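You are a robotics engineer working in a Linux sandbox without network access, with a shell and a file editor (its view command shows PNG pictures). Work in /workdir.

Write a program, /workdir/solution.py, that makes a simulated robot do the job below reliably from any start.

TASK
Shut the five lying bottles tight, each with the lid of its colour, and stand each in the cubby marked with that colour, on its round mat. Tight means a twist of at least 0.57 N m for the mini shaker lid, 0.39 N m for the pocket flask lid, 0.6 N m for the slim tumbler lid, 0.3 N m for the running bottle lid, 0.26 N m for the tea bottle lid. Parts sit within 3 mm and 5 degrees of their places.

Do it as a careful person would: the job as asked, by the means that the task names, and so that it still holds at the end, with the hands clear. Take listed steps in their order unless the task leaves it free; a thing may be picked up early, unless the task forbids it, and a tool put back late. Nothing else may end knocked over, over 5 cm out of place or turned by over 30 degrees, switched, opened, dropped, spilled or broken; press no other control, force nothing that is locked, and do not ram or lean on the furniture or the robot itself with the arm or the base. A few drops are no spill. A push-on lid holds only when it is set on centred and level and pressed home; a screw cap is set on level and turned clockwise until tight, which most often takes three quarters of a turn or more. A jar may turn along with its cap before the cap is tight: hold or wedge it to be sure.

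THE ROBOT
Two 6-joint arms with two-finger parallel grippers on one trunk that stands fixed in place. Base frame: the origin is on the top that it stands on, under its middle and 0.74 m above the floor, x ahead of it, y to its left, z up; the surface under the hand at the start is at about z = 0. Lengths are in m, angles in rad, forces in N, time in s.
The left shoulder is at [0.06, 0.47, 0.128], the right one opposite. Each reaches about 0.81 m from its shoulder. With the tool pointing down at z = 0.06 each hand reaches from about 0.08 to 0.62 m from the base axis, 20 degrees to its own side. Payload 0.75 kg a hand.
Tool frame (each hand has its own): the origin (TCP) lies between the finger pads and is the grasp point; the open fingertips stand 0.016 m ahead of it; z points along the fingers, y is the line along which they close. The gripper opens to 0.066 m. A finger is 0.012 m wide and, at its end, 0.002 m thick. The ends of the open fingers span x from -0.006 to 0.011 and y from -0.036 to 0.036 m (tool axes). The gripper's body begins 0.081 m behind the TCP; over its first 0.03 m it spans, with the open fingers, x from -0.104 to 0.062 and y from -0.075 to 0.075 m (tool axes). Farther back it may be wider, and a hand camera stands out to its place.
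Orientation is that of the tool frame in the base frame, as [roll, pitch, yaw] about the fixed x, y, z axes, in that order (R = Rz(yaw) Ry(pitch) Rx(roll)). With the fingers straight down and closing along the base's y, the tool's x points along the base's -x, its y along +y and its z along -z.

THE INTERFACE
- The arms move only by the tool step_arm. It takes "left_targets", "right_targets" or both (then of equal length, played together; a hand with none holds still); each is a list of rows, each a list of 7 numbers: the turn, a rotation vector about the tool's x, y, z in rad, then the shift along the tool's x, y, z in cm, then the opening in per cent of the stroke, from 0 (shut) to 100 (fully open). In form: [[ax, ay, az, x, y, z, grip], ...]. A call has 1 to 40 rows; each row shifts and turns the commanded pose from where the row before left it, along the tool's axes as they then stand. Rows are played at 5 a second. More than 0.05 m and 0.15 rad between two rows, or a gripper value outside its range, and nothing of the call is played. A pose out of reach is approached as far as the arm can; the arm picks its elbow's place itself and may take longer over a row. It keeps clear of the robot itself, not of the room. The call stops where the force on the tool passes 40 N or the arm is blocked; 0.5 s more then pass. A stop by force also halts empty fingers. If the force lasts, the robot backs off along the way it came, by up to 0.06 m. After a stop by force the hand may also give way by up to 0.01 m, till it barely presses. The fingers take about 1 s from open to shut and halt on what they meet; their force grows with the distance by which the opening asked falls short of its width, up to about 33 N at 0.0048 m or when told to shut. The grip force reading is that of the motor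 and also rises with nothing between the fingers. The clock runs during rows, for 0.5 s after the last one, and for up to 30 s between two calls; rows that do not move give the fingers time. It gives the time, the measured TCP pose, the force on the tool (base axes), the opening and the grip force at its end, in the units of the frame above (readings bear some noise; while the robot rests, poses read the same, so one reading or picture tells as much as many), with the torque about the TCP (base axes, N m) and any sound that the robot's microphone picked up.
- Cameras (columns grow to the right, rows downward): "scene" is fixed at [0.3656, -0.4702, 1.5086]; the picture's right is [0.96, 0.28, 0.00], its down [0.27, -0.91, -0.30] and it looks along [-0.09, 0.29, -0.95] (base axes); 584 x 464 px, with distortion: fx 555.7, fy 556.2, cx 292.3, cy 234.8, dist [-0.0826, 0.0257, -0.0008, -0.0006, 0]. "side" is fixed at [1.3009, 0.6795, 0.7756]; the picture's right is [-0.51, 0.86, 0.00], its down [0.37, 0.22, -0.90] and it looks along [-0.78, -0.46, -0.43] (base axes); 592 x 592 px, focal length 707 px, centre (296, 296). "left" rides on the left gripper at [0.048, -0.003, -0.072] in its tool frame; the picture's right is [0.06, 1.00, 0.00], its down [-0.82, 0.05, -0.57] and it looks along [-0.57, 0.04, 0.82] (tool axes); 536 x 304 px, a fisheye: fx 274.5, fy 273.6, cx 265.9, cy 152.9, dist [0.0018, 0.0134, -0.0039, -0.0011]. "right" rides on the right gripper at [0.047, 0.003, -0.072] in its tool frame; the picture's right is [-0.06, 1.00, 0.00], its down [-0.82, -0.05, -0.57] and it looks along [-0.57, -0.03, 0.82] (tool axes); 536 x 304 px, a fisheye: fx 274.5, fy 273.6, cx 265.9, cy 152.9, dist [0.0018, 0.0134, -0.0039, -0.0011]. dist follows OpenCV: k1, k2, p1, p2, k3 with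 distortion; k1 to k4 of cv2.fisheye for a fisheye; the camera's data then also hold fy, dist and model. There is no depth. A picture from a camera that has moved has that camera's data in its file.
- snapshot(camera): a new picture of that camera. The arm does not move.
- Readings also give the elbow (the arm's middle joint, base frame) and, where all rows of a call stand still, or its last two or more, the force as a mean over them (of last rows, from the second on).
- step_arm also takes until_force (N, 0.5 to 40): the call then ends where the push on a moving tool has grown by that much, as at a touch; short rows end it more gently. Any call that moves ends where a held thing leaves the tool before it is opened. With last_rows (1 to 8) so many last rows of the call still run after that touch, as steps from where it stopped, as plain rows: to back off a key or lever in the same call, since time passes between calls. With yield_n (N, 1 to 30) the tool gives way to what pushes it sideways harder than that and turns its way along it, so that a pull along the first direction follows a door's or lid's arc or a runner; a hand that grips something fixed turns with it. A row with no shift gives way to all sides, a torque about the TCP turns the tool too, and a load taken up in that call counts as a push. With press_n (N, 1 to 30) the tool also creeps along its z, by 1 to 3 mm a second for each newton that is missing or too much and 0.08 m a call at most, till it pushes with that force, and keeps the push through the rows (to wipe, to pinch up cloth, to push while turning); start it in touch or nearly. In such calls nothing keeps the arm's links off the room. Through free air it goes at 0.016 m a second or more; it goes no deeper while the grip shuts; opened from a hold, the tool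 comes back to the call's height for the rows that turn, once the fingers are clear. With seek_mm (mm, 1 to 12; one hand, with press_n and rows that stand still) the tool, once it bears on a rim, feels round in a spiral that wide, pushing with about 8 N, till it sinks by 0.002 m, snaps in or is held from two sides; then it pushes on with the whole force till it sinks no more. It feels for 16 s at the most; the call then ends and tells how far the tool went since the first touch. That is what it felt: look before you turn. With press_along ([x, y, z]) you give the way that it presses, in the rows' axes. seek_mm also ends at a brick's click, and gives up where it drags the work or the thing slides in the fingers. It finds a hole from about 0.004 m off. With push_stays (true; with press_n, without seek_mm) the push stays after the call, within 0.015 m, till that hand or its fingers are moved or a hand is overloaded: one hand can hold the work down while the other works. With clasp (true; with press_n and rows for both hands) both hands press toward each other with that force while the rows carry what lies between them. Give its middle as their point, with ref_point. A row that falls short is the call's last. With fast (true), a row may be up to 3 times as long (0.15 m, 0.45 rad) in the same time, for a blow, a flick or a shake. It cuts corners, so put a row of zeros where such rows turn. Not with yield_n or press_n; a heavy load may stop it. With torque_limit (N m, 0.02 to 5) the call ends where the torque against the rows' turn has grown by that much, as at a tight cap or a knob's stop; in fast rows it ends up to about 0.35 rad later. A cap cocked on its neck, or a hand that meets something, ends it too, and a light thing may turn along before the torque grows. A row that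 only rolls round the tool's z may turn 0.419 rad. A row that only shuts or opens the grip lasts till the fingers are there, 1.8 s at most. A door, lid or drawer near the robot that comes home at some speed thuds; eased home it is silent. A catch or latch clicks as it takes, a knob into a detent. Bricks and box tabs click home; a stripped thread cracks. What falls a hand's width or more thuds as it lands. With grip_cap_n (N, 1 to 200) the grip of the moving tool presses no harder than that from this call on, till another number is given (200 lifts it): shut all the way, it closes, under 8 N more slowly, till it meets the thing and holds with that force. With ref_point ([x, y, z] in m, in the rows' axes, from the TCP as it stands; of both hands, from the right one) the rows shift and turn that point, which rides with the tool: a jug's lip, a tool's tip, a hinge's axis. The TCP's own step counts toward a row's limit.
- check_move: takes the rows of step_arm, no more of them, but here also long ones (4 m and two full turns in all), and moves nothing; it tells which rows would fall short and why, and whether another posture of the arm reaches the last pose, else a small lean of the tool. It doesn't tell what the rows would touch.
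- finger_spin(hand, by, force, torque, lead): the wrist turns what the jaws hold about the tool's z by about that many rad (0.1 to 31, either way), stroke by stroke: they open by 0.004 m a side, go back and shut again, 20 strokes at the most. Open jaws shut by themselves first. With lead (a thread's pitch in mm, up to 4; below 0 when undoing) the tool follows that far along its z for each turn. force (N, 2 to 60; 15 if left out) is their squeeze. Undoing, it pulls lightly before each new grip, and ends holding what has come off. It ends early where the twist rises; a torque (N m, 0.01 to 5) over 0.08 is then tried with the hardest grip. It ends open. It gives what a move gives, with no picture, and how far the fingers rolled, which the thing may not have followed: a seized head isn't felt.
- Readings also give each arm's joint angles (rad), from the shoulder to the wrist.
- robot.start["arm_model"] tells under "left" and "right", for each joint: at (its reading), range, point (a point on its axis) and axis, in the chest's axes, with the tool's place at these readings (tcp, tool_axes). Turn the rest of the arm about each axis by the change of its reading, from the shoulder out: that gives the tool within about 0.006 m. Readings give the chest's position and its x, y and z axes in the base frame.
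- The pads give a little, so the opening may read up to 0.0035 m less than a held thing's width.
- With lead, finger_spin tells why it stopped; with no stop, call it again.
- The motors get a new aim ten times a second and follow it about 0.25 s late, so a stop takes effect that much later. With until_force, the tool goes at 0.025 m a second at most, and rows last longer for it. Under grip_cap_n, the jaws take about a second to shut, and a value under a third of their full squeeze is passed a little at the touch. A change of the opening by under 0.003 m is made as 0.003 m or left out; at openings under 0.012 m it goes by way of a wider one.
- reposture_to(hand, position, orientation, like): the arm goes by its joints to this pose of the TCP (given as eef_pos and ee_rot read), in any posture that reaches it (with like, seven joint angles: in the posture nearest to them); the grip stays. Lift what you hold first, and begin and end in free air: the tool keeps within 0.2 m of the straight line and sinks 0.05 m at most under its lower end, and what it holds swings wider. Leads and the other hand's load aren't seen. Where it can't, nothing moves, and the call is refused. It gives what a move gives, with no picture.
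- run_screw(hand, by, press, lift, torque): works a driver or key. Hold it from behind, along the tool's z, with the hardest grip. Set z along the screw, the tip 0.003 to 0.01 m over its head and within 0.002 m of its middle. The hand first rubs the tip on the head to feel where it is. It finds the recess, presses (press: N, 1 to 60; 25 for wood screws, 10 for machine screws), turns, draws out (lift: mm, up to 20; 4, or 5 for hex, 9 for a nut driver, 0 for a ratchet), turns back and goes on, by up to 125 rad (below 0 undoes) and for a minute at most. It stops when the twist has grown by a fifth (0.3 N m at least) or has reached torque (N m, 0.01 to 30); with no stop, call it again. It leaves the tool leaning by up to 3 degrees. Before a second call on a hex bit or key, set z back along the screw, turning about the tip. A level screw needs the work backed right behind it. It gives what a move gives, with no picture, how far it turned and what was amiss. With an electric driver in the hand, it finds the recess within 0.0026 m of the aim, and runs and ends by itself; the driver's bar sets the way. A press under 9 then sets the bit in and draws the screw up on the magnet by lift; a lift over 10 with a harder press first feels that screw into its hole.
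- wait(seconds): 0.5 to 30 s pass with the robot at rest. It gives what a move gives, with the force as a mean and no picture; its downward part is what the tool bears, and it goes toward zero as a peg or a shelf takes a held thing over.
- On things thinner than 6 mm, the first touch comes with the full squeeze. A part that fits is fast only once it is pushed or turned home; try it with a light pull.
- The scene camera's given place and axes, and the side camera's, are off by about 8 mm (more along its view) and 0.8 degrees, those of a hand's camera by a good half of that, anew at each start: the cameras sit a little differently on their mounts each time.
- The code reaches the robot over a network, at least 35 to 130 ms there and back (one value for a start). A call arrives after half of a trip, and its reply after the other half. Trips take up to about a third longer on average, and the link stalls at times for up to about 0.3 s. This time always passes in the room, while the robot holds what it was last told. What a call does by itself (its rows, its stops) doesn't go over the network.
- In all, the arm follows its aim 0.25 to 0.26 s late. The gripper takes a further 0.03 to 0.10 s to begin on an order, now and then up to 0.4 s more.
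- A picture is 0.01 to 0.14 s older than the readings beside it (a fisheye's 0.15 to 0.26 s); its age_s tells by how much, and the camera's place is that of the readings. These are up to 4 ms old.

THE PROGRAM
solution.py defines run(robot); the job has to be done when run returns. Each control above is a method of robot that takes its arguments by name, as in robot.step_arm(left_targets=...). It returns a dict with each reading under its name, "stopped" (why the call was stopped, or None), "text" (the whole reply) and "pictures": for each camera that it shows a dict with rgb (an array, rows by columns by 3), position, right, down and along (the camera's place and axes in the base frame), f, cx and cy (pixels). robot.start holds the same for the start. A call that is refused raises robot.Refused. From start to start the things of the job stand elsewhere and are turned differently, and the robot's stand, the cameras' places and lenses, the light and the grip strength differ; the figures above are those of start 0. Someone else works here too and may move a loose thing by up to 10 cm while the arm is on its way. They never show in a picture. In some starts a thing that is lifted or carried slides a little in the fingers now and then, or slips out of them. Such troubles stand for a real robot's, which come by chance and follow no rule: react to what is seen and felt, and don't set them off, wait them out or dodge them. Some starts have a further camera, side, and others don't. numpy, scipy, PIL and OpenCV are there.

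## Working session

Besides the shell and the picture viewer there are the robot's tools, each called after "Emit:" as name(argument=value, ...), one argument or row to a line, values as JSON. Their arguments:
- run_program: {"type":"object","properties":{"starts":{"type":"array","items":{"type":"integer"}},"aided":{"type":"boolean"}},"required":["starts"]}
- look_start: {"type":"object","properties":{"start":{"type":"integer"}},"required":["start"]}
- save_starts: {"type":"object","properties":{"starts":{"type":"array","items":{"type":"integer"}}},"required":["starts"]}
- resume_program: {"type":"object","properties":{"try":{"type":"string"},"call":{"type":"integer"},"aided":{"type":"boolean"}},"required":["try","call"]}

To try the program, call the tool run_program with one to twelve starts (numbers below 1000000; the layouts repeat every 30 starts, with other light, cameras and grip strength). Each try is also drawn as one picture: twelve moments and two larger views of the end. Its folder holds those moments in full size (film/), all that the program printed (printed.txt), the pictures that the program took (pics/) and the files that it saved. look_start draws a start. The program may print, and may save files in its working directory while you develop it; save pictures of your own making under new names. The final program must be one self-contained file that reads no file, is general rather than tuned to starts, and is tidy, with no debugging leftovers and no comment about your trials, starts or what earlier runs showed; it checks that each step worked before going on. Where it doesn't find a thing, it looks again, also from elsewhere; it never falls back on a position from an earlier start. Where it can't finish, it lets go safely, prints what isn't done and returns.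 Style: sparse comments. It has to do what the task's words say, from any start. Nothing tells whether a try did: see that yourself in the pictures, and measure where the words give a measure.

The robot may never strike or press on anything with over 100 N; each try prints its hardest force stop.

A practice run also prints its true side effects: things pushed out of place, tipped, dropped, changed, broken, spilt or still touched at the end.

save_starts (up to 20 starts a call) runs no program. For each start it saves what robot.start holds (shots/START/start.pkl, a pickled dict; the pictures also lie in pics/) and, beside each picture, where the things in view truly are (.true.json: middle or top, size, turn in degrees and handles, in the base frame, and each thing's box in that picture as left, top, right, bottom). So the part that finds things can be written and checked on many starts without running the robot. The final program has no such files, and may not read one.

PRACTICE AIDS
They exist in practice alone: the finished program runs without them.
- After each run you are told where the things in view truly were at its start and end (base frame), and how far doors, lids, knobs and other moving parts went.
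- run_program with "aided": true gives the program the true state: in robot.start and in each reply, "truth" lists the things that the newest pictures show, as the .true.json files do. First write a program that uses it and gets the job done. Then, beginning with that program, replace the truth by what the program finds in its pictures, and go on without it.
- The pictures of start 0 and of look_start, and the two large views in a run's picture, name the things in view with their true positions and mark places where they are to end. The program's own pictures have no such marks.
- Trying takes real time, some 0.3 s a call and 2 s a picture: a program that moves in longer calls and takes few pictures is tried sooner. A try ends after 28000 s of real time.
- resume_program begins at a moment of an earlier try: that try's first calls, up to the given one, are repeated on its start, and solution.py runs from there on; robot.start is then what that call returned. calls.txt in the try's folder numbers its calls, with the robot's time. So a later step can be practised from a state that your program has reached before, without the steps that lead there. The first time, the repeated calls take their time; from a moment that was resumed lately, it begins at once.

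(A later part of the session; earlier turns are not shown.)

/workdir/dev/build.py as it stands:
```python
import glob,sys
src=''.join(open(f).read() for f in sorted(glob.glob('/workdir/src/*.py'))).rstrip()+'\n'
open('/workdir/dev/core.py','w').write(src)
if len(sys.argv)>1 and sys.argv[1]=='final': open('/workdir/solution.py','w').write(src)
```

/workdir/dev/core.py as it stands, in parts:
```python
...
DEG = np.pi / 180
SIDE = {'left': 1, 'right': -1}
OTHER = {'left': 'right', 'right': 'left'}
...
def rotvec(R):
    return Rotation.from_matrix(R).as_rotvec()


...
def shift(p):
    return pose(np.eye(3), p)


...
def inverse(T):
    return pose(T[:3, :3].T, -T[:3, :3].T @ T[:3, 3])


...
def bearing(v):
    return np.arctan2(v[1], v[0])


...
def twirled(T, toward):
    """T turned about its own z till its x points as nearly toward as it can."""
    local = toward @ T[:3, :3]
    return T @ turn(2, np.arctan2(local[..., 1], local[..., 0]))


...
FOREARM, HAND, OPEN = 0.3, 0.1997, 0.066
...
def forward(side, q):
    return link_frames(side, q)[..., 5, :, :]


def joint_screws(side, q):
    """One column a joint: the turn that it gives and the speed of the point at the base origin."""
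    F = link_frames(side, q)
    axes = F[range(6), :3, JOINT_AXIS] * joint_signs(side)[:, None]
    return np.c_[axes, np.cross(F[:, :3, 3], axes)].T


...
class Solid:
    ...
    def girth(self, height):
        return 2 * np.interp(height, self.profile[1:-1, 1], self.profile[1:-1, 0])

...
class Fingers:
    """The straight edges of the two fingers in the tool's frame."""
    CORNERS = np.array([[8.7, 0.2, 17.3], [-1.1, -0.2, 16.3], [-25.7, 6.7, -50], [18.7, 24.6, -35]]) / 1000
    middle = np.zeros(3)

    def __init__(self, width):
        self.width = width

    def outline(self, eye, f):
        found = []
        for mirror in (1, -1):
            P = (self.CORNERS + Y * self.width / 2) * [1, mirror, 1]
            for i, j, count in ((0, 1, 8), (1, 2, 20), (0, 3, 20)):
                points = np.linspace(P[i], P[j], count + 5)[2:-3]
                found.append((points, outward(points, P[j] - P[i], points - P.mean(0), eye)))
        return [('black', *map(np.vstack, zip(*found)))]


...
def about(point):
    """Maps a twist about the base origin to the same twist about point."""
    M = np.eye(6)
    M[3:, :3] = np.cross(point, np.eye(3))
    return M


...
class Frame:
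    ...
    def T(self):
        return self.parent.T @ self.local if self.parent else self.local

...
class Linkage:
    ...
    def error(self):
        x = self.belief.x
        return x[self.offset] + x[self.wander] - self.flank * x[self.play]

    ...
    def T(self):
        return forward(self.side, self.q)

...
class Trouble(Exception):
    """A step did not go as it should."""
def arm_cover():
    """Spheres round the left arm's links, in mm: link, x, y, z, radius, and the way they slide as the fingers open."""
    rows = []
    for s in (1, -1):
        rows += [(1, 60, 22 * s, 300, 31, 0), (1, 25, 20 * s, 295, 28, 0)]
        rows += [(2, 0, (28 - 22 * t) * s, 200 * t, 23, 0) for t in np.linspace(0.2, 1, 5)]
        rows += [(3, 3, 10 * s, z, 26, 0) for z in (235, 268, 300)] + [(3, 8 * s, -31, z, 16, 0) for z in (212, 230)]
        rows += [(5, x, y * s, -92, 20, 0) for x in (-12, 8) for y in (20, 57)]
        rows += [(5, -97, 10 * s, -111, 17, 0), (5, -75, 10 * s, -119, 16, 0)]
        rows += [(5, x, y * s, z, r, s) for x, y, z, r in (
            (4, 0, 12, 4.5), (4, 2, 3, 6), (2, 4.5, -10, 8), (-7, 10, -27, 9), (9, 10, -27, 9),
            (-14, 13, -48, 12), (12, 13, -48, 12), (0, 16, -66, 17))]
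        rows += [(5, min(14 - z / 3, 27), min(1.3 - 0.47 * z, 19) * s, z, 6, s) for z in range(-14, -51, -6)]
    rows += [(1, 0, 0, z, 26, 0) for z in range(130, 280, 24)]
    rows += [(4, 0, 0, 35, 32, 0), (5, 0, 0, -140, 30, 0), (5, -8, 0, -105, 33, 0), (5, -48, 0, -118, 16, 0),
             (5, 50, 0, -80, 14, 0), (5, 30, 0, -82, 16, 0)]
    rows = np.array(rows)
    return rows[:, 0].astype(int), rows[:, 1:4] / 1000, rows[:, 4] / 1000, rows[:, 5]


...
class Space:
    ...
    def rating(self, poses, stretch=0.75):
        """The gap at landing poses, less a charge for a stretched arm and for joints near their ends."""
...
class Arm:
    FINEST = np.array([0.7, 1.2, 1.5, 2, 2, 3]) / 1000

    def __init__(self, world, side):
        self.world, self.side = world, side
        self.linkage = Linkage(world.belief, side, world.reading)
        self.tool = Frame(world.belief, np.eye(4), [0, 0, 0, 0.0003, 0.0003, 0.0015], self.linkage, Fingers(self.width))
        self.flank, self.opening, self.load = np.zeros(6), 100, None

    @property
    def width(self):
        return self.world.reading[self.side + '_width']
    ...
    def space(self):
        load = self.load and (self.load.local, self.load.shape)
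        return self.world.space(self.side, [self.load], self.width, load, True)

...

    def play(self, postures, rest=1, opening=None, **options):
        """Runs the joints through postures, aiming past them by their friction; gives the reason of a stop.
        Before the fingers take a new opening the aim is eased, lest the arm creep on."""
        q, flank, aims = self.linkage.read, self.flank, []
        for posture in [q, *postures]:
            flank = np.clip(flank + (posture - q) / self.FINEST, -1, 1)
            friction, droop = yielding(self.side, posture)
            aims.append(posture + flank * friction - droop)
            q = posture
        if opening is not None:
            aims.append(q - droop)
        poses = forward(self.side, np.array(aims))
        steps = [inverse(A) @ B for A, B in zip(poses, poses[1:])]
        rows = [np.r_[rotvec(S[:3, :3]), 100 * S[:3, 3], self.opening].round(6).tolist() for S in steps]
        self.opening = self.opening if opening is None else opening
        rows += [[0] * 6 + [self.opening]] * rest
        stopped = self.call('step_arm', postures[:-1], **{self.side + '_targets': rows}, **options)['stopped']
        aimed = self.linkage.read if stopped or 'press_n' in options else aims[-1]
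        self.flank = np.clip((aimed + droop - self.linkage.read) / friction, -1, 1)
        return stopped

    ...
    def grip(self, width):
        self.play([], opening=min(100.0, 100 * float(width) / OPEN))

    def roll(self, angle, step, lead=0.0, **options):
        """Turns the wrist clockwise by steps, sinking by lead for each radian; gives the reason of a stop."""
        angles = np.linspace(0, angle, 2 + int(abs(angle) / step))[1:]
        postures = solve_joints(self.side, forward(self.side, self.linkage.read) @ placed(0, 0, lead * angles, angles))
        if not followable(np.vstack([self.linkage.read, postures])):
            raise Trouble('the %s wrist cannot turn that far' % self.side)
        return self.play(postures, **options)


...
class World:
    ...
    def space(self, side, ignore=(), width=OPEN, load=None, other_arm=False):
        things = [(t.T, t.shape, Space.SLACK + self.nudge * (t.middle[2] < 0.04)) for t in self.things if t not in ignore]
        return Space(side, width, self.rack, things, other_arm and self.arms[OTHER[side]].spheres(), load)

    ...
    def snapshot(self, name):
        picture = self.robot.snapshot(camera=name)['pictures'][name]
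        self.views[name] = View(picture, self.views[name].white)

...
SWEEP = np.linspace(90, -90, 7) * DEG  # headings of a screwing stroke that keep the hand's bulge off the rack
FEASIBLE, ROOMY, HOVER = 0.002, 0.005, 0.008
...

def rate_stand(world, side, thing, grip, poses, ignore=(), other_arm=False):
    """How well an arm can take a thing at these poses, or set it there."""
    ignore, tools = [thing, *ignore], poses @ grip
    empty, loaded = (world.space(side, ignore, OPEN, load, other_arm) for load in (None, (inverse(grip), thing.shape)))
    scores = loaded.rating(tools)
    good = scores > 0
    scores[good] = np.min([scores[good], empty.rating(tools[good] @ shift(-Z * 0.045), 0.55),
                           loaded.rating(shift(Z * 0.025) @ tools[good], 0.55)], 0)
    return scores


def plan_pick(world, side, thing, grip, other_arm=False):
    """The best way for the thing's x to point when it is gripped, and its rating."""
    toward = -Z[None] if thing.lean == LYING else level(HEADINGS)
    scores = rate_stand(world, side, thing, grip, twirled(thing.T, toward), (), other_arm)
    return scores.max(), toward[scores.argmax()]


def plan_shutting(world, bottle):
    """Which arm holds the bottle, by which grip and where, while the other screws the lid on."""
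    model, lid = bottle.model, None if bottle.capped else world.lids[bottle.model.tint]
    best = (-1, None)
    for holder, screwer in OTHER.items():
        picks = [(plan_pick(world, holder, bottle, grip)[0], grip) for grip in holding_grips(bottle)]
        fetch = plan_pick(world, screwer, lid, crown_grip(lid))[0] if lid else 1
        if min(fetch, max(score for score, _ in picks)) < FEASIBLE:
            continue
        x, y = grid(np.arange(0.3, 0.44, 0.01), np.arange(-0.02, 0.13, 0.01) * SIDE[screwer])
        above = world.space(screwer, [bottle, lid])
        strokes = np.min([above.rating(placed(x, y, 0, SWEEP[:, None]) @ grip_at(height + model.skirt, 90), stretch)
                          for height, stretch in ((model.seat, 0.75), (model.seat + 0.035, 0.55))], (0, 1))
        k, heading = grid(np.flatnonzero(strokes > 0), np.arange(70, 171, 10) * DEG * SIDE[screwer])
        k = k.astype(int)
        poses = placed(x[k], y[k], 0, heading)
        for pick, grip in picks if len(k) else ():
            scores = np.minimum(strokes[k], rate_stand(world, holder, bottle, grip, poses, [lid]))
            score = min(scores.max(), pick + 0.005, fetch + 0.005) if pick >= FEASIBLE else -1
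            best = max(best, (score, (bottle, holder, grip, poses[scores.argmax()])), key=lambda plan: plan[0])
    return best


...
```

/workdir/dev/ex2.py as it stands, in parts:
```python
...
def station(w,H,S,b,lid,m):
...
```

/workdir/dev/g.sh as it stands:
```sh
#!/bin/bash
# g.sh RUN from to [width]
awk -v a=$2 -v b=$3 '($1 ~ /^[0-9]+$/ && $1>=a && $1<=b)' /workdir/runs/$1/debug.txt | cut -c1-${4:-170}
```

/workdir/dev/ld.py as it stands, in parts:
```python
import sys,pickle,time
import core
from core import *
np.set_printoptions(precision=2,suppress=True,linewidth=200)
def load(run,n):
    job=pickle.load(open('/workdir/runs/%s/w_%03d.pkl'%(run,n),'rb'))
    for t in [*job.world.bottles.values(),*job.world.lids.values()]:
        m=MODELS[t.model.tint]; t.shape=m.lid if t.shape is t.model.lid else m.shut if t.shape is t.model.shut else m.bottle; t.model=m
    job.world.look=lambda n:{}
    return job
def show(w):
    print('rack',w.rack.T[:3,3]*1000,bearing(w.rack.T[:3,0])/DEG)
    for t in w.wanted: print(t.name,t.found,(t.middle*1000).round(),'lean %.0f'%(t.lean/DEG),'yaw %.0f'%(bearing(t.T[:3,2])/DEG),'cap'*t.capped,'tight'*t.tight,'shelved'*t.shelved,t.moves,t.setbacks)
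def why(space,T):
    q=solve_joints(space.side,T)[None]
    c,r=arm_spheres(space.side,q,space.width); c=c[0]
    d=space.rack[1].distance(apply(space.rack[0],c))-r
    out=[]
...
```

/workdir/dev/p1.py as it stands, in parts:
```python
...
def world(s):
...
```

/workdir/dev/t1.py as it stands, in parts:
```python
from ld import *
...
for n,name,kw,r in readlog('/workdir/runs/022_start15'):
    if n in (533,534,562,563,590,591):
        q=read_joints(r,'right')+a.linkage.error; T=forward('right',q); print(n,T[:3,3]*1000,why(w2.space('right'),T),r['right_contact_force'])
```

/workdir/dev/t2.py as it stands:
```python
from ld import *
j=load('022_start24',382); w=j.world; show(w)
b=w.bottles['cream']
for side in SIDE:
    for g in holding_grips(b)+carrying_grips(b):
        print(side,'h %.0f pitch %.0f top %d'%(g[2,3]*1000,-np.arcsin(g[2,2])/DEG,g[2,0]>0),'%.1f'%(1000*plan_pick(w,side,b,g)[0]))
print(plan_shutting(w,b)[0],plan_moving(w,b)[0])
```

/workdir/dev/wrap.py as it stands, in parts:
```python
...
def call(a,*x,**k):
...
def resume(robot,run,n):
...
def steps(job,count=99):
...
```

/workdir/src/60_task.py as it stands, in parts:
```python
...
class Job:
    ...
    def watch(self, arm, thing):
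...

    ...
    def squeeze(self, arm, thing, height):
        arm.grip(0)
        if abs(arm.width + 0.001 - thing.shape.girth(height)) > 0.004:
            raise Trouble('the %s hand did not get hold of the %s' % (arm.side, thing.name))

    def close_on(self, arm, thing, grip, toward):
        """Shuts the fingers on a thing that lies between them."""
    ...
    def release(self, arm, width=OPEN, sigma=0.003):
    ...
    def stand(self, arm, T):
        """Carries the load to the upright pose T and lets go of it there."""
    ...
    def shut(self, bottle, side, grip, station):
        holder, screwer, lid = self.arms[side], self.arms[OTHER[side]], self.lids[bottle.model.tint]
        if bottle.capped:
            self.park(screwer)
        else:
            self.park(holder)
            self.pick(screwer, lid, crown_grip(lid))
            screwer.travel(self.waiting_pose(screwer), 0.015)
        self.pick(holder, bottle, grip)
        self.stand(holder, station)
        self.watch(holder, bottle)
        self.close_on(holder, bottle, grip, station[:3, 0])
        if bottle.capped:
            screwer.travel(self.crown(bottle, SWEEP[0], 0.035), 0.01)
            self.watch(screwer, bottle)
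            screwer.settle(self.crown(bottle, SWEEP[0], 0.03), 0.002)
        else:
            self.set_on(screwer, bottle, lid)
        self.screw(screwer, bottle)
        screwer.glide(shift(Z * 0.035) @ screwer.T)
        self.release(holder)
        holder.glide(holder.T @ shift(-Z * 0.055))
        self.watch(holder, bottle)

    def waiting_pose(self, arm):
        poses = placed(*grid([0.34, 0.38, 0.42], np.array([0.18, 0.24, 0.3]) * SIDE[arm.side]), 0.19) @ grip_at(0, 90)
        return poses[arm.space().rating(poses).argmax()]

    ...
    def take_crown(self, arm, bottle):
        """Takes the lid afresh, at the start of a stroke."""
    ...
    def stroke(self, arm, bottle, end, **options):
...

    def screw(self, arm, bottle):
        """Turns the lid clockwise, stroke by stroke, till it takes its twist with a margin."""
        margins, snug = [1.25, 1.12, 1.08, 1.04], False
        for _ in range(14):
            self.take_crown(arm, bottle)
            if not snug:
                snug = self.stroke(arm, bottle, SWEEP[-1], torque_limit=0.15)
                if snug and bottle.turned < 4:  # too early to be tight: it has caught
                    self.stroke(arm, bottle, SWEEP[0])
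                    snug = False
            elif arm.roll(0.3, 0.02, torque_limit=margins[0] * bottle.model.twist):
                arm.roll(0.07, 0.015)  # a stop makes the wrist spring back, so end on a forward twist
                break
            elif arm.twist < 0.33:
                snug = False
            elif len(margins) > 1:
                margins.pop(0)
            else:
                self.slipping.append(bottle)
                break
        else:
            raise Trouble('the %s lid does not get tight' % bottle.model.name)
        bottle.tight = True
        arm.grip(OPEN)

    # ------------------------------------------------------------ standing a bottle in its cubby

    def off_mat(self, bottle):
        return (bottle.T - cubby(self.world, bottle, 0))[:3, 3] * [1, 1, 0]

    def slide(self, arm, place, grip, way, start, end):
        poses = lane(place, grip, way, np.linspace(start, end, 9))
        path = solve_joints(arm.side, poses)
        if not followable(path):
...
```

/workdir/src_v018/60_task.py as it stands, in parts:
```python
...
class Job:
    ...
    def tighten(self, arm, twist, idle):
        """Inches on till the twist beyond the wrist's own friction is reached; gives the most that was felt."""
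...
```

```bash
cd /workdir/dev; sed -i 's/^def load(run,n):/import __main__\n__main__.Refused=type("Refused",(Exception,),{})\ndef load(run,n):/' ld.py; OMP_NUM_THREADS=1 python3 t1.py; OMP_NUM_THREADS=1 python3 t2.py
```

```text
rack [162.2143  -2.9971  -0.    ] -0.8642828152248917
rack [211.31  -2.05  -0.  ] 0.36603494738108205
mini shaker True [ 331. -451.   28.] lean 90 yaw -1    0 0Traceback (most recent call last):
  File "/workdir/dev/t1.py", line 3, in <module>
    j=load('022_start15',522); w=j.world; show(w)
                                          ~~~~^^^
  File "/workdir/dev/ld.py", line 15, in show
    for t in w.wanted: print(t.name,t.found,(t.middle*1000).round(),'lean %.0f'%(t.lean/DEG),'yaw %.0f'%(bearing(t.T[:3,2])/DEG),'cap'*t.capped,'tight'*t.tight,'shelved'*t.shelved,t.moves,t.setbacks)
                                                                                                                                                                ~~~~~~~~~^~~~~~~~~~
TypeError: can't multiply sequence by non-int of type 'numpy.bool'
Traceback (most recent call last):
  File "/workdir/dev/t2.py", line 2, in <module>
    j=load('022_start24',382); w=j.world; show(w)
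                                          ~~~~^^^
  File "/workdir/dev/ld.py", line 15, in show
    for t in w.wanted: print(t.name,t.found,(t.middle*1000).round(),'lean %.0f'%(t.lean/DEG),'yaw %.0f'%(bearing(t.T[:3,2])/DEG),'cap'*t.capped,'tight'*t.tight,'shelved'*t.shelved,t.moves,t.setbacks)
                                                                                                                                                                ~~~~~~~~~^~~~~~~~~~
TypeError: can't multiply sequence by non-int of type 'numpy.bool'
```

```bash
cd /workdir/dev; sed -i "s/'shelved'\*t.shelved/'shelved'*bool(t.shelved)/" ld.py; OMP_NUM_THREADS=1 python3 t1.py; OMP_NUM_THREADS=1 python3 t2.py
```

```text
rack [162.2143  -2.9971  -0.    ] -0.8642828152248917
mini shaker True [164. 126.  88.] lean 0 yaw 0 cap tight shelved 0 0
pocket flask True [ 158. -260.   99.] lean 0 yaw 0 cap tight shelved 0 0
slim tumbler True [167. 253.  84.] lean 0 yaw 0 cap tight shelved 0 0
running bottle True [385. 419.  26.] lean 90 yaw -1    0 0
tea bottle True [161.  -2.  93.] lean 0 yaw 0 cap tight shelved 0 0
running bottle lid True [415. -27.  17.] lean 0 yaw 0    0 0
0.0016408703810500795 [1. 0. 0.]
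up 1.6 fore 28.0 hand 157.8 fing 178.2 q3 0.83 q5 1.41
up 6.2 fore 34.3 hand 157.8 fing 185.6 q3 0.73 q5 1.54
[162.1953  -3.0689  -0.    ] [-0.9625 -0.3288  0.6844  0.0676  2.1998  0.8077]
rack [211.31  -2.05  -0.  ] 0.36603494738108205
mini shaker True [ 331. -451.   28.] lean 90 yaw -1    0 0
pocket flask True [ 214. -259.   99.] lean 0 yaw 0 cap tight shelved 0 0
slim tumbler True [421.  20.  72.] lean 0 yaw -174 cap   0 1
running bottle True [348. 436.  26.] lean 90 yaw 12    0 0
tea bottle True [211.  -2.  93.] lean 0 yaw 0 cap tight shelved 0 0
mini shaker lid True [370.  -3.  12.] lean 0 yaw 0    0 0
running bottle lid True [474.   5.  17.] lean 0 yaw 0    0 0
left h 81 pitch 3 top 0 0.1
left h 81 pitch 10 top 0 0.1
left h 142 pitch 90 top 0 -1000.0
left h 100 pitch 15 top 0 0.1
left h 100 pitch 15 top 1 0.1
left h 100 pitch 40 top 0 0.1
left h 100 pitch 40 top 1 0.1
right h 81 pitch 3 top 0 0.1
right h 81 pitch 10 top 0 0.1
right h 142 pitch 90 top 0 -1000.0
right h 100 pitch 15 top 0 0.1
right h 100 pitch 15 top 1 0.1
right h 100 pitch 40 top 0 0.1
right h 100 pitch 40 top 1 0.1
-1 -1Traceback (most recent call last):
  File "/workdir/dev/t1.py", line 9, in <module>
    q=read_joints(r,'right')+a.linkage.error; T=forward('right',q); print(n,T[:3,3]*1000,why(w2.space('right'),T),r['right_contact_force'])
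      ~~~~~~~~~~~^^^^^^^^^^^
  File "/workdir/dev/core.py", line 164, in read_joints
    q = np.delete(np.array(reading[side + '_joint angles'], float), 2)
                           ~~~~~~~^^^^^^^^^^^^^^^^^^^^^^^^
KeyError: 'right_joint angles'
```

```bash
cd /workdir/dev; sed -i 's/if n in (533,534,562,563,590,591):/if n in (531,532,533,534,561,562,563,589,590,591) and name=="step_arm":/' t1.py; OMP_NUM_THREADS=1 python3 t1.py | tail -8; grep -n "^ *[0-9]* *" /workdir/runs/022_start15/calls.txt | sed -n 532,535p | cut -c1-200
```

```text
[162.1953  -3.0689  -0.    ] [-0.9625 -0.3288  0.6844  0.0676  2.1998  0.8077]
531 [415.6481 -26.5111  49.1295] up 3.8 fore 31.6 hand 158.9 fing 186.4 q3 0.77 q5 1.49 [7.0, 6.9, 0.2]
532 [416.6502 -26.9783  27.6414] up 3.0 fore 29.3 hand 158.9 fing 180.7 q3 0.83 q5 1.42 [-5.4, -9.4, 6.2]
534 [416.494  -28.0968  27.7543] up 3.4 fore 29.4 hand 158.5 fing 180.5 q3 0.83 q5 1.42 [-5.7, -8.4, -0.6]
561 [417.7161 -25.3077  30.9612] up 3.2 fore 29.6 hand 159.7 fing 182.7 q3 0.82 q5 1.42 [-5.9, -8.5, 6.4]
563 [416.0436 -26.6265  27.3208] up 3.3 fore 29.3 hand 158.4 fing 180.4 q3 0.83 q5 1.41 [-7.5, -9.0, -1.0]
589 [417.7908 -24.4475  30.5194] up 3.3 fore 29.5 hand 159.8 fing 182.8 q3 0.82 q5 1.41 [-5.0, -6.4, 5.5]
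591 [415.6796 -27.5765  25.8515] up 3.2 fore 29.1 hand 158.0 fing 179.5 q3 0.84 q5 1.41 [-0.4, 0.0, 0.1]
532:532 951.6 s step_arm
533:533 951.8 s snapshot
534:534 952.9 s step_arm
535:535 955.1 s step_arm
```

```bash
cd /workdir/dev; cat > t3.py <<'E'
from ld import *
import glob
for d in sorted(glob.glob('/workdir/runs/02[12]_*')):
    f=sorted(glob.glob(d+'/w_*.pkl')); out=[]
    for p in (f[0],f[len(f)//2],f[-1]):
        j=pickle.load(open(p,'rb')); w=j.world; s=w.rack.slots
        out.append('%s %.2f (sd %.2f %.1f %.1f)'%((w.rack.T[:2,3]*1000).round(1),bearing(w.rack.T[:3,0])/DEG,*(np.sqrt(np.diag(w.belief.P))[s[2:5]]*[1/DEG,1000,1000])))
    print(d[-11:],*out,w.arms['left'].linkage.error[:2]/DEG,w.arms['right'].linkage.error[:2]/DEG)
E
OMP_NUM_THREADS=1 python3 t3.py
```

```text
021_start10 [215.8   0.3] 0.34 (sd 0.18 1.3 1.3) [214.1   1.4] 0.46 (sd 0.07 0.6 0.4) [214.4   1.7] 0.41 (sd 0.06 0.4 0.3) [0.19 0.16] [0.9  0.17]
/021_start3 [211.1  -1.6] 0.13 (sd 0.17 1.3 1.2) [211.9  -0.4] 0.29 (sd 0.08 0.6 0.4) [211.2  -0.2] 0.39 (sd 0.06 0.5 0.3) [-0.22  0.06] [0.58 0.29]
/021_start5 [216.5  -4.3] -0.67 (sd 0.17 1.2 1.2) [217.   -3.5] -0.66 (sd 0.08 0.6 0.4) [216.8  -3.3] -0.54 (sd 0.06 0.5 0.3) [0.04 0.12] [-0.12  0.54]
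/021_start7 [164.3  -1.5] -0.48 (sd 0.18 1.3 1.3) [164.    0.1] -0.63 (sd 0.08 0.6 0.4) [163.7  -0.3] -0.50 (sd 0.06 0.4 0.3) [-0.98 -0.46] [-2.42 -0.69]
/021_start8 [219.9  -1.1] -0.48 (sd 0.17 1.2 1.3) [220.1   0.2] -0.51 (sd 0.14 1.0 0.9) [219.9   0.4] -0.50 (sd 0.09 0.6 0.5) [-0.39  0.29] [-0.91 -0.07]
/021_start9 [219.3  53.2] -0.03 (sd 0.17 1.3 1.1) [217.6  54. ] -0.06 (sd 0.10 0.7 0.5) [217.3  53.6] -0.11 (sd 0.06 0.5 0.3) [1.42 0.17] [-0.98 -0.12]
022_start11 [203.6  50.9] 0.13 (sd 0.17 1.3 1.2) [203.3  51.3] 0.12 (sd 0.07 0.5 0.4) [203.8  51.4] 0.07 (sd 0.05 0.4 0.3) [ 0.03 -0.07] [-0.26 -0.29]
022_start12 [217.9  -0. ] 0.60 (sd 0.17 1.3 1.2) [217.9   2.5] 0.88 (sd 0.07 0.6 0.4) [218.4   1.7] 0.87 (sd 0.06 0.5 0.3) [-2.01 -0.43] [-0.39  0.07]
022_start14 [164.8   2.9] -0.28 (sd 0.18 1.3 1.3) [166.6   2.1] -0.45 (sd 0.09 0.7 0.4) [165.7   1.6] -0.36 (sd 0.06 0.4 0.3) [0.65 0.05] [-0.57 -0.09]
022_start15 [163.   -4.6] -0.84 (sd 0.18 1.3 1.3) [161.9  -2.8] -0.85 (sd 0.07 0.5 0.4) [162.2  -3.1] -0.86 (sd 0.05 0.4 0.3) [-0.62 -0.06] [-0.96 -0.32]
022_start16 [216.3  -3.6] -0.65 (sd 0.17 1.3 1.2) [216.8  -2.2] -0.29 (sd 0.07 0.6 0.4) [216.8  -2.4] -0.36 (sd 0.06 0.4 0.3) [1.06 0.19] [0.86 0.38]
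022_start18 [214.9  -1.6] -0.22 (sd 0.18 1.3 1.3) [213.5  -0.8] 0.01 (sd 0.09 0.7 0.5) [213.4  -0.6] -0.03 (sd 0.06 0.5 0.3) [-0.17 -0.15] [-0.24  0.07]
022_start19 [219.4  -1.2] -0.60 (sd 0.18 1.3 1.2) [219.7  -0.9] -0.51 (sd 0.08 0.6 0.4) [219.6  -1. ] -0.51 (sd 0.06 0.4 0.3) [1.08 0.24] [-0.73 -0.04]
022_start21 [213.3  54.7] 0.00 (sd 0.17 1.3 1.1) [213.   55.4] 0.02 (sd 0.10 0.7 0.5) [213.5  55.6] -0.09 (sd 0.06 0.5 0.4) [1.38 0.84] [-0.12  0.21]
022_start22 [163.4  -0.2] -0.09 (sd 0.18 1.3 1.3) [162.1   0.2] -0.19 (sd 0.08 0.6 0.5) [161.9   0.5] -0.16 (sd 0.06 0.5 0.4) [0.96 0.1 ] [0.35 0.33]
022_start23 [207.2   1.1] 0.12 (sd 0.17 1.3 1.3) [207.4   2.5] 0.20 (sd 0.07 0.5 0.4) [206.7   2.4] 0.17 (sd 0.05 0.4 0.3) [ 0.97 -0.19] [-0.42  0.06]
022_start24 [212.2  -2.5] 0.19 (sd 0.17 1.3 1.2) [211.6  -1.7] 0.39 (sd 0.10 0.8 0.6) [211.3  -2.1] 0.36 (sd 0.07 0.6 0.4) [-1.22  0.16] [ 0.63 -0.01]
022_start38 [221.2  -0.2] -0.58 (sd 0.17 1.3 1.3) [220.3  -0.1] -0.43 (sd 0.08 0.6 0.5) [220.   -0.5] -0.43 (sd 0.06 0.5 0.3) [-0.12  0.19] [-0.96  0.16]/workdir/dev/t3.py:7: RuntimeWarning: invalid value encountered in sqrt
  out.append('%s %.2f (sd %.2f %.1f %.1f)'%((w.rack.T[:2,3]*1000).round(1),bearing(w.rack.T[:3,0])/DEG,*(np.sqrt(np.diag(w.belief.P))[s[2:5]]*[1/DEG,1000,1000])))
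```

```bash
cd /workdir; for r in 023 024 025 026; do echo $r; cat runs/${r}_start24/printed.txt | cut -c1-200; done; grep -h -E "roll 0\.[0-9]+ of 0.30" runs/02[12]_*/debug.txt | grep -E "limit': 0\.(7|6)" | awk '{print $3,$7,$8,$9,$10,$11,$12}' | tr '\n' ';' | cut -c1-3000
```

```text
023
snug tw -0.45 H 0.24 Fz -2 z 140.9 hw 51.6 B 179.0 t0 [428, 60] rel 128.0 
15 0.6 none turned 0.37 dz -1.6 tw 0.77 H -0.57 Fz 25 z 138.7 hw 50.2 B 165.0 t1 [432, 52] rel 122.0 
clock: 631.8
left_eef_pos: [0.4297, 0.0452, 0.1383]
left_ee_rot: [-3.016, -0.022, -2.0]
left_contact_force: [5.0, -9.7, 24.9]
left_ft_torque: [0.11, 1.03, 0.7]
left_width: 0.0546
left_gripper_force: 33.1
left_joint angles: [0.866, 0.702, 0.0, 0.81, -0.031, 1.506, 2.009]
left_elbow: [0.215, 0.288, 0.
15 0.7 STOP turned 0.14 dz -1.4 tw -0.19 H -0.03 Fz -0 z 140.5 hw 50.2 B 164.0 t1 [434, 50] rel 117.0 
15 0.75 STOP turned 0.16 dz -2.6 tw -0.47 H 0.18 Fz 2 z 139.0 hw 50.4 B 162.0 t0 [435, 51] rel 116.0 
15 0.8 STOP turned 0.06 dz -1.6 tw -0.12 H -0.03 Fz 0 z 138.0 hw 50.4 B 162.0 t0 [438, 49] rel 114.0 
22 0.85 STOP turned 0.10 dz -2.0 tw -0.41 H 0.22 Fz -0 z 135.3 hw 50.4 B 160.0 t1 [442, 47] rel 113.0 
Traceback (most recent call last):
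  File "solution.py", line 3, in run
    def run(robot): experiment(robot,'022_start24',321,'cream','left',[(15,.6,.4),(15,.7,.4),(15,.75,.4),(15,.8,.4),(22,.85,.4),(22,.9,.4)])
                    ~~~~~~~~~~^^^^^^^^^^^^^^^^^^^^^^^^^^^^^^^^^^^^^^^^^^^^^^^^^^^^^^^^^^^^^^^^^^^^^^^^^^^^^^^^^^^^^^^^^^^^^^^^^^^^^^^^^^^^^^
  File "/workdir/dev/ex4.py", line 15, in experiment
    job.take_crown(arm,b); h=arm.heading; z=arm.T[2,3]
    ~~~~~~~~~~~~~~^^^^^^^
  File "/workdir/dev/core.py", line 1721, in take_crown
    arm.settle(self.crown(bottle, arm.heading, above), 0.003)
    ~~~~~~~~~~^^^^^^^^^^^^^^^^^^^^^^^^^^^^^^^^^^^^^^^^^^^^^^^
  File "/workdir/dev/core.py", line 996, in settle
    self.glide(T)
    ~~~~~~~~~~^^^
  File "/workdir/dev/wrap.py", line 47, in glide
    _glide(a,T,*x,**k); note('  glide',a.side[0],diff(T,a.T).round(1),'q3 %.2f'%a.q[2])
    ~~~~~~^^^^^^^^^^^^
  File "/workdir/dev/core.py", line 972, in glide
    self.follow(path, speed, **options)
    ~~~~~~~~~~~^^^^^^^^^^^^^^^^^^^^^^^^
  File "/workdir/dev/core.py", line 966, in follow
    raise Trouble('the %s arm was stopped: %s' % (self.side, stopped))
core.Trouble: the left arm was stopped: stopped in row 6 (left hand): the arm was blocked (upper arm on something outside); the commanded pose is now the measured one
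024
snug tw -0.66 H 0.47 Fz -0 z 140.6 hw 51.4 B -179.0 t0 [422, 63] rel 123.0 
0 1.5 none turned 0.19 dz 1.0 tw 0.50 H -0.49 Fz -4 z 142.7 hw 50.2 B 170.0 t1 [421, 59] rel 123.0 
0 1.5 none turned 0.17 dz -0.1 tw 0.90 H -0.67 Fz 0 z 140.6 hw 50.2 B 165.0 t1 [421, 58] rel 119.0 
0 1.5 none turned 0.18 dz -0.0 tw 0.50 H -0.51 Fz 2 z 141.7 hw 49.8 B 159.0 t1 [422, 57] rel 115.0 
15 1.5 none turned 0.28 dz -2.2 tw 0.61 H -0.41 Fz 17 z 136.8 hw 48.2 B 143.0 t0 [421, 50] rel 115.0 
end tw 0.13 H 0.08 Fz 5 z 120.3 hw 48.2 B 143.0 t0 [421, 49] rel 115.0 
025
snug tw -0.64 H 0.42 Fz 0 z 140.8 hw 51.6 B -178.0 t0 [422, 62] rel 122.0 
25 0.75 none turned 0.37 dz -3.8 tw 0.67 H -0.30 Fz 33 z 134.9 hw 50.4 B 166.0 t2 [430, 55] rel 121.0 
25 0.75 STOP turned 0.23 dz -2.5 tw -0.12 H -0.11 Fz -0 z 136.8 hw 50.4 B 162.0 t0 [434, 52] rel 115.0 
end tw -0.01 H 0.03 Fz 2 z 136.8 hw 50.4 B 162.0 t0 [433, 52] rel 115.0 
026
snug tw -0.64 H 0.39 Fz 0 z 141.0 hw 51.6 g 32 B -179.0 t0 [420, 64] rel 123.0 est [417.  66.] 
  lean [-0.2  0.  -0.2 -0.1  0.1  0. ] [ 10. -11.  20.]
20 0.72 none turned 0.27 tw 0.92 H -0.58 Fz 18 z 140.1 hw 50.4 g 29 B 174.0 t0 [419, 62] rel 117.0 est [416.  62.] 
  lean [-0.2 -0.1 -0.2 -0.1  0.  -0.1] [  9. -10.  21.]
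20 0.72 STOP turned 0.18 tw -0.13 H 0.00 Fz 1 z 140.8 hw 50.4 g 28 B 164.0 t0 [418, 62] rel 116.0 est [415.  62.] 
  regrip (plain 29) tw 0.04 H -0.06 Fz 1 z 144.5 hw 50.2 g 33 B 164.0 t0 [417, 62] rel 116.0 est [414.  62.] 
  lean [ 0.  -0.1 -1.8 -0.   0.   0. ] [  8. -10.  18.]
20 0.85 none turned 0.27 tw 0.94 H -0.70 Fz 12 z 142.1 hw 50.0 g 31 B 151.0 t0 [415, 62] rel 115.0 est [412.  62.] 
  regrip (plain 32) tw -0.03 H 0.05 Fz 1 z 142.0 hw 50.0 g 33 B 151.0 t0 [416, 62] rel 115.0 est [413.  62.] 
  lean [-1.1  0.1 -0.8 -0.2  0.1  0. ] [ 2. -3. 12.]
20 1.0 none turned 0.27 tw 0.82 H -0.66 Fz 7 z 140.9 hw 49.0 g 30 B 141.0 t0 [412, 61] rel 112.0 est [409.  60.] 
  lean [-0.5  0.2 -0.3 -0.2 -0.1  0. ] [ 10. -12.  19.]
20 1.0 none turned 0.29 tw 0.67 H -0.66 Fz 13 z 140.8 hw 48.2 g 27 B 125.0 t0 [412, 57] rel 112.0 est [409.  57.] 
end tw 0.05 H -0.15 Fz -2 z 141.4 hw 48.2 g 27 B 124.0 t0 [414, 55] rel 112.0 est [411.  55.] 
0.23 0.7124999999999999} STOP tw 0.06 hw 52.7;0.27 0.75} tw 0.47 hw 50.3 turned;0.11 0.672} STOP tw -0.15 hw 50.3;0.28 0.75} tw 0.49 hw 50.5 turned;0.04 0.672} STOP tw -0.07 hw 50.2;0.15 0.7124999999999999} STOP tw 0.04 hw 52.4;0.17 0.7124999999999999} STOP tw -0.00 hw 52.4;0.27 0.75} tw 0.71 hw 50.5 turned;0.15 0.672} STOP tw -0.47 hw 50.5;0.25 0.75} tw 0.92 hw 51.4 turned;0.22 0.672} STOP tw -0.09 hw 50.3;0.27 0.7124999999999999} STOP tw -0.24 hw 52.9;0.17 0.7124999999999999} STOP tw -0.15 hw 52.5;0.28 0.75} tw 0.59 hw 50.4 turned;0.08 0.672} STOP tw -0.13 hw 50.4;0.13 0.7124999999999999} STOP tw -0.08 hw 52.6;0.12 0.7124999999999999} STOP tw -0.07 hw 52.4;0.28 0.75} tw 0.33 hw 50.9 turned;0.17 0.672} STOP tw -0.30 hw 50.5;0.28 0.75} tw 0.51 hw 50.4 turned;0.05 0.672} STOP tw -0.00 hw 50.4;0.19 0.7124999999999999} STOP tw -0.12 hw 52.5;0.17 0.7124999999999999}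 STOP tw -0.00 hw 52.6;0.27 0.75} tw 0.70 hw 50.8 turned;0.12 0.672} STOP tw 0.09 hw 50.4;0.16 0.7124999999999999} STOP tw 0.02 hw 52.8;0.27 0.75} tw 0.62 hw 50.3 turned;0.11 0.672} STOP tw 0.01 hw 50.3;0.27 0.75} tw 0.90 hw 51.7 turned;0.16 0.672} STOP tw -0.02 hw 50.4;0.23 0.7124999999999999} STOP tw -0.05 hw 52.3;0.27 0.75} tw 0.71 hw 50.4 turned;0.13 0.672} STOP tw -0.02 hw 50.4;0.18 0.7124999999999999} STOP tw -0.01 hw 52.8;0.18 0.7124999999999999} STOP tw -0.12 hw 52.6;0.29 0.75} tw 0.49 hw 51.1 turned;0.28 0.672} tw 0.62 hw 51.1 turned;0.27 0.648} tw 0.64 hw 49.5 turned;0.18 0.624} STOP tw -0.05 hw 48.8;0.12 0.7124999999999999} STOP tw 0.02 hw 52.4;0.28 0.75} tw 0.71 hw 50.3 turned;0.12 0.672} STOP tw 0.01 hw 50.3;0.27 0.75} tw 0.85 hw 50.7 turned;0.16 0.672} STOP tw -0.01 hw 50.3;0.29 0.7124999999999999} tw 0.49 hw 52.2 turned;0.04 0.6384} STOP tw -0.03 hw 51.8;0.28 0.75} tw 0.56 hw 50.0 turned;0.28 0.672} tw 0.61 hw 48.4 turned;0.28 0.648} tw 0.62 hw 47.0 turned;0.28 0.75} tw 0.64 hw 50.8 turned;0.14 0.672} STOP tw 0.02 hw 50.3;0.28 0.7124999999999999} tw 0.65 hw 51.7 turned;0.02 0.6384} STOP tw -0.48 hw 51.6;
```

```bash
cd /workdir; cat > dev/ed.py <<'E'
def sub(f,a,b):
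    f='/workdir/src/'+{'1':'10_geometry','2':'20_vision','3':'30_world','4':'40_motion','5':'50_scene','p':'55_plans','6':'60_task'}[f]+'.py'
    s=open(f).read(); assert s.count(a)==1,(f,a,s.count(a)); open(f,'w').write(s.replace(a,b))
E
cd dev; python3 - <<'E'
from ed import sub
sub('4',"""        rows += [(1, 60, 22 * s, 300, 31, 0), (1, 25, 20 * s, 295, 28, 0)]
""","""        rows += [(1, 60, 22 * s, 300, 34, 0), (1, 25, 20 * s, 295, 31, 0)]
""")
sub('4',"rows += [(1, 0, 0, z, 26, 0) for z in range(130, 280, 24)]","rows += [(1, 0, 0, z, 30, 0) for z in range(130, 280, 24)]")
sub('4',"""    FINEST = np.array([0.7, 1.2, 1.5, 2, 2, 3]) / 1000
""","""    FINEST = np.array([0.7, 1.2, 1.5, 2, 2, 3]) / 1000
    STIFFNESS = np.array([43, 265, 227, 78, 37, 10.4])  # of the joints, in N m a radian
""")
sub('4',"""    def roll(self, angle, step, lead=0.0, **options):
""","""    def push(self, force):
        \"\"\"Shifts the joints' aims so that the hand, held where it is, adds this force.\"\"\"
        q = self.linkage.read
        T = forward(self.side, q)
        torques = force @ (about(T[:3, 3]) @ joint_screws(self.side, q))[3:]
        step = inverse(T) @ forward(self.side, q + torques / self.STIFFNESS / 3)
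        self.call('step_arm', **{self.side + '_targets': [self.row(step)] * 3})

    def roll(self, angle, step, lead=0.0, **options):
""")
sub('4',"""        steps = [inverse(A) @ B for A, B in zip(poses, poses[1:])]
        rows = [np.r_[rotvec(S[:3, :3]), 100 * S[:3, 3], self.opening].round(6).tolist() for S in steps]
        self.opening = self.opening if opening is None else opening
        rows += [[0] * 6 + [self.opening]] * rest
""","""        rows = [self.row(inverse(A) @ B) for A, B in zip(poses, poses[1:])]
        self.opening = self.opening if opening is None else opening
        rows += [self.row(np.eye(4))] * rest
""")
sub('4',"""    def play(self, postures, rest=1, opening=None, **options):
""","""    def row(self, step):
        return np.r_[rotvec(step[:3, :3]), 100 * step[:3, 3], self.opening].round(6).tolist()

    def play(self, postures, rest=1, opening=None, **options):
""")
sub('p','''def rate_stand(world, side, thing, grip, poses, ignore=(), other_arm=False):
    """How well an arm can take a thing at these poses, or set it there."""
    ignore, tools = [thing, *ignore], poses @ grip
    empty, loaded = (world.space(side, ignore, OPEN, load, other_arm) for load in (None, (inverse(grip), thing.shape)))
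    scores = loaded.rating(tools)
''','''def rate_stand(world, side, thing, grip, poses, ignore=(), other_arm=False, there=False):
    """How well an arm can set a thing at these poses, or take it if it is there already."""
    ignore, tools = [thing, *ignore], poses @ grip
    empty = world.space(side, ignore, OPEN, None, other_arm)
    loaded = empty if there else world.space(side, ignore, OPEN, (inverse(grip), thing.shape), other_arm)
    scores = loaded.rating(tools)
''')
sub('p',"twirled(thing.T, toward), (), other_arm)","twirled(thing.T, toward), (), other_arm, True)")
sub('p',"""            score = min(scores.max(), pick + 0.005, fetch + 0.005) if pick >= FEASIBLE else -1
""","""            score = min(scores.max(), min(pick, fetch) + ROOMY * (not bottle.setbacks)) if pick >= FEASIBLE else -1
""")
sub('6',"""        if abs(arm.width + 0.001 - thing.shape.girth(height)) > 0.004:
""","""        if not -0.006 < arm.width - thing.shape.girth(height) < 0.003:
""")
sub('6',"""        self.stand(holder, station)
        self.watch(holder, bottle)
        self.close_on(holder, bottle, grip, station[:3, 0])
""","""        self.stand(holder, station)
        self.hold(holder, bottle, grip)
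""")
sub('6',"        self.screw(screwer, bottle)\n","        self.screw(screwer, bottle, grip)\n")
sub('6',"""    def waiting_pose(self, arm):
""","""    def hold(self, arm, bottle, grip):
        \"\"\"Grips the standing bottle a little deep, where the fingers resist a twist best.\"\"\"
        self.watch(arm, bottle)
        self.close_on(arm, bottle, grip @ shift(Z * 0.004), arm.T[:3, 2])

    def waiting_pose(self, arm):
""")
s=open('/workdir/src/60_task.py').read()
a=s.index("    def screw(self, arm, bottle):"); b=s.index("    # ------------------------------------------------------------ standing a bottle")
sub('6',s[a:b],'''    def tighten(self, arm, holder, twist):
        """Bears down on the lid and turns it slowly; tells whether it took the twist, or else turned freely."""
        bottle, width, force = holder.load, holder.width, 30 * twist * Z
        arm.push(-force)
        reached = arm.roll(0.3, 0.02, torque_limit=twist)
        loose = not reached and arm.twist < 0.33
        if reached:
            arm.roll(0.07, 0.015)  # a stop makes the wrist spring back, so end on a forward twist
        else:
            arm.push(force)
        bottle.rest = shift(Z * (holder.width - width) / Fingers.TAPER) @ bottle.rest  # it rolls in between the fingers
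        arm.grip(OPEN)
        return reached, loose

    def screw(self, arm, bottle, grip):
        """Turns the lid clockwise, stroke by stroke, till it takes its twist with a margin."""
        holder, margins, snug = self.arms[OTHER[arm.side]], [1.2, 1.17, 1.13, 1.1, 1.07, 1.04], False
        for _ in range(16):
            self.take_crown(arm, bottle)
            if not snug:
                snug = self.stroke(arm, bottle, SWEEP[-1], torque_limit=0.15)
                if snug and bottle.turned < 4:  # too early to be tight: it has caught
                    self.stroke(arm, bottle, SWEEP[0])
                    snug = False
                continue
            reached, loose = self.tighten(arm, holder, margins[0] * bottle.model.twist)
            if loose:
                snug = False
            elif reached or len(margins) == 1:
                bottle.tight = True
                self.slipping += [bottle] * (not reached)
                return
            else:
                margins.pop(0)
                self.release(holder)
                self.hold(holder, bottle, grip)
        raise Trouble('the %s lid does not get tight' % bottle.model.name)

''')
sub('2',"""    middle = np.zeros(3)

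    def __init__(self, width):
""","""    TAPER = 0.203  # how much the gap between them widens with depth
    middle = np.zeros(3)

    def __init__(self, width):
""")
E
python3 build.py; cat > ex6.py <<'E'
from wrap import *
def experiment(robot,run,n,count=1):
    job=resume(robot,run,n); w=job.world
    _t=Job.tighten
    def tr(b):
        m=b.model
        for cam in job.fixed[::-1]+list(SIDE):
            T={t['name']:t for t in w.robot.snapshot(camera=cam).get('truth',[])}; B,D=T.get(m.name),T.get(m.name+' lid')
            if B and D: return 'B %s t%s %s rel %s est %s'%(B['yaw'],B['tilt'],[round(1000*c) for c in B['centre'][:2]],(D['yaw']-B['yaw'])%360,(1000*b.middle[:2]).round())
    def t(j,arm,holder,twist):
        b=holder.load; builtins.print('from hw %.1f'%(holder.width*1000),tr(b)); r=_t(j,arm,holder,twist); builtins.print('%.2f'%twist,bool(r[0]),r[1],'hw %.1f g %.0f'%(holder.width*1000,w.reading[holder.side+'_gripper_force']),tr(b)); return r
    Job.tighten=t
    steps(job,count)
E
cat > ../solution.py <<'E'
import sys; sys.path.insert(0,'/workdir/dev')
from ex6 import *
def run(robot): experiment(robot,'022_start24',261)
E
OMP_NUM_THREADS=1 python3 t2.py | tail -15
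```

```text
left h 81 pitch 3 top 0 20.0
left h 81 pitch 10 top 0 20.5
left h 142 pitch 90 top 0 -1000.0
left h 100 pitch 15 top 0 21.4
left h 100 pitch 15 top 1 18.0
left h 100 pitch 40 top 0 21.7
left h 100 pitch 40 top 1 22.0
right h 81 pitch 3 top 0 18.3
right h 81 pitch 10 top 0 20.0
right h 142 pitch 90 top 0 -1000.0
right h 100 pitch 15 top 0 20.7
right h 100 pitch 15 top 1 18.0
right h 100 pitch 40 top 0 21.7
right h 100 pitch 40 top 1 21.7
0.013391188717049097 0.8789081887418994
```

Emit:
resume_program(
  try="022_start24",
  call=261,
  aided=true,
)

```text
start 24: the program ran to its end; ended at 629 s after 88 calls; force stops 0; side effects: none; picture: runs/027_start24/film.png
truly, at the start (base frame, m): mini shaker middle [0.33, -0.45, 0.028], turned 88.0 degrees; pocket flask middle [0.384, 0.282, 0.024], turned 92.0 degrees; slim tumbler middle [0.42, -0.201, 0.027], turned 87.0 degrees; running bottle middle [0.353, 0.436, 0.027], turned 101.0 degrees; tea bottle middle [0.387, -0.313, 0.026], turned 93.0 degrees; mini shaker lid middle [0.38, 0.005, 0.015], turned 91.0 degrees; pocket flask lid middle [0.385, -0.126, 0.016], turned 94.0 degrees; slim tumbler lid middle [0.435, 0.131, 0.014], turned 84.0 degrees; running bottle lid middle [0.477, 0.006, 0.018], turned 98.0 degrees; tea bottle lid middle [0.402, 0.208, 0.014], turned 94.0 degrees
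truly, at the end (base frame, m): mini shaker middle [0.33, -0.45, 0.028], turned 88.0 degrees; pocket flask middle [0.214, -0.257, 0.091], turned 82.0 degrees; slim tumbler middle [0.424, 0.057, 0.068], turned -179.0 degrees; running bottle middle [0.353, 0.436, 0.027], turned 101.0 degrees; tea bottle middle [0.214, 0.0, 0.087], turned 105.0 degrees; mini shaker lid middle [0.38, 0.005, 0.015], turned 91.0 degrees; pocket flask lid middle [0.214, -0.257, 0.17], turned 57.0 degrees; slim tumbler lid middle [0.424, 0.057, 0.133], turned -65.0 degrees; running bottle lid middle [0.477, 0.006, 0.018], turned 98.0 degrees; tea bottle lid middle [0.214, 0.0, 0.16], turned 127.0 degrees
from hw 50.8 B -177.0 t0 [425, 57] rel 120.0 est [421.  59.]
0.72 True False hw 50.6 g 30 B -179.0 t0 [424, 57] rel 113.0 est [421.  59.]
```

```bash
cd /workdir; grep -n -E "Setback|seek" runs/022_start23/debug.txt | cut -c1-200; n=$(grep -m1 Setback runs/022_start23/debug.txt | cut -d' ' -f1); sh dev/g.sh 022_start23 $((n-32)) $n 200; cat dev/tl.py
```

```text
54:62   seek
57:64 Setback: the right hand is held back
487:518   seek
32   glide l [ 1.2 -1.4  1.7 -0.1 -0.1  0.2] q3 1.83
33 look left d0.3 bl:73/0(-6,4,-0) gr:40/0(-7,3,-1) crL:15/0(-7,5,0) orL:38/2(-6,4,0) 
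34   glide l [-0.1 -0.1  0.2 -0.1 -0.1 -0.1] q3 1.84
35   glide l [ 0.7 -0.8 -0.5 -0.1 -0.2 -0.2] q3 1.93
36 look left d0.7 bl:81/0(-6,4,-0) gr:12/4(-7,3,-1) orL:41/0(-7,4,0) 
36 > close_on left bl
37   glide l [-0.6 -0.  -0.6  0.1  0.4 -0.2] q3 1.93
39   glide l [-3.7  1.6 -4.2  0.2  0.5  0.1] q3 1.91
40 look left d0.2 bl*:68/0(-7,4,1) gr:21/0(-7,3,-1) crL:8/1(-7,5,0) orL:13/0(-6,4,0) 
40 > stand left
42 look left d0.0 bl*:59/0(-5,3,3) 
43   glide l [ 1.1 -1.3  4.9 -0.2 -0.5 -0.1] q3 1.41
44   glide l [ 0.3 -0.5  4.3 -0.2 -0.2 -0.1] q3 1.41
44 > release left
46 look left d4.0 bl:65/0(-3,6,0) 
46 > close_on left bl
47   glide l [-1.8 -0.5 -3.9  0.2  0.2  0.1] q3 1.42
48   glide l [-1.8 -0.  -2.8  0.2  0.2 -0.2] q3 1.42
49   glide l [ 0.  -0.9  0.3 -0.1 -0.  -0.1] q3 1.41
50 > set_on right bl blL
52 look right d1.3 rack:9/0 pi:14/0(-7,3,-0) bl*:27/0(1,10,-0) cr:32/0(-7,5,0) or:18/0(-6,4,-0) piL:13/1(-7,5,0) blL*:113/1(-6,3,2) 
53   glide r [ 1.1  2.5  1.5  0.1 -0.   0.5] q3 0.61
54 look right d1.8 rack:15/0 cr:18/0(-7,4,0) or:17/0(-7,4,-0) piL:19/0(-7,5,0) blL*:85/0(-7,4,3|2d) 
55   glide r [ 1.1  0.9 -5.9 -0.4  0.1 -0.2] q3 0.65
56   glide r [ 0.   1.9  0.4  0.2  0.1 -0.1] q3 0.63
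57   glide r [ 0.7  0.5  0.3  0.  -0.3 -0.2] q3 0.64
58 look right d1.0 rack:15/0 cr:14/0(-7,4,0) or:18/0(-7,4,-0) piL:18/0(-7,5,0) blL*:87/3(-7,4,3) 
59   glide r [-0.6 -0.6 -0.2  0.1 -0.1 -0.1] q3 0.67
60   glide r [-1.  -1.2  7.   0.6 -0.5 -0. ] q3 0.74
61   glide r [-1.3 -0.3  2.2  0.2  0.1  0. ] q3 0.76
62   seek
62 > screw right blS
64   glide r [  3.7 -11.1  -2.1  -1.5   0.8  -0.3] q3 0.82
64 Setback: the right hand is held back
64 Traceback (most recent call last):
64 > let_go
64 > free_hand right
import sys; from base import *
np.set_printoptions(precision=3,suppress=True,linewidth=200)
run,h,a,b=sys.argv[1],sys.argv[2],int(sys.argv[3]),int(sys.argv[4]); names=sys.argv[5].split(',') if len(sys.argv)>5 else []
for n,name,kw,r in readlog('/workdir/runs/'+run):
    if a<=n<=b:
        if name=='snapshot':
            print(n,'snap',kw['camera'],[(t['name'],t['centre'],t['yaw'],t['tilt']) for t in r.get('truth',[]) if t['name'] in names])
        elif h+'_targets' in kw:
            print(n,len(kw[h+'_targets']),'t%.1f'%r['clock'],np.array(r[h+'_eef_pos']),'F',np.round(r[h+'_contact_force']).astype(int),'w %.1f g %.0f'%(1000*r[h+'_width'],r[h+'_gripper_force']),r.get('sound') or '',(r['stopped'] or '')[:60])
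```

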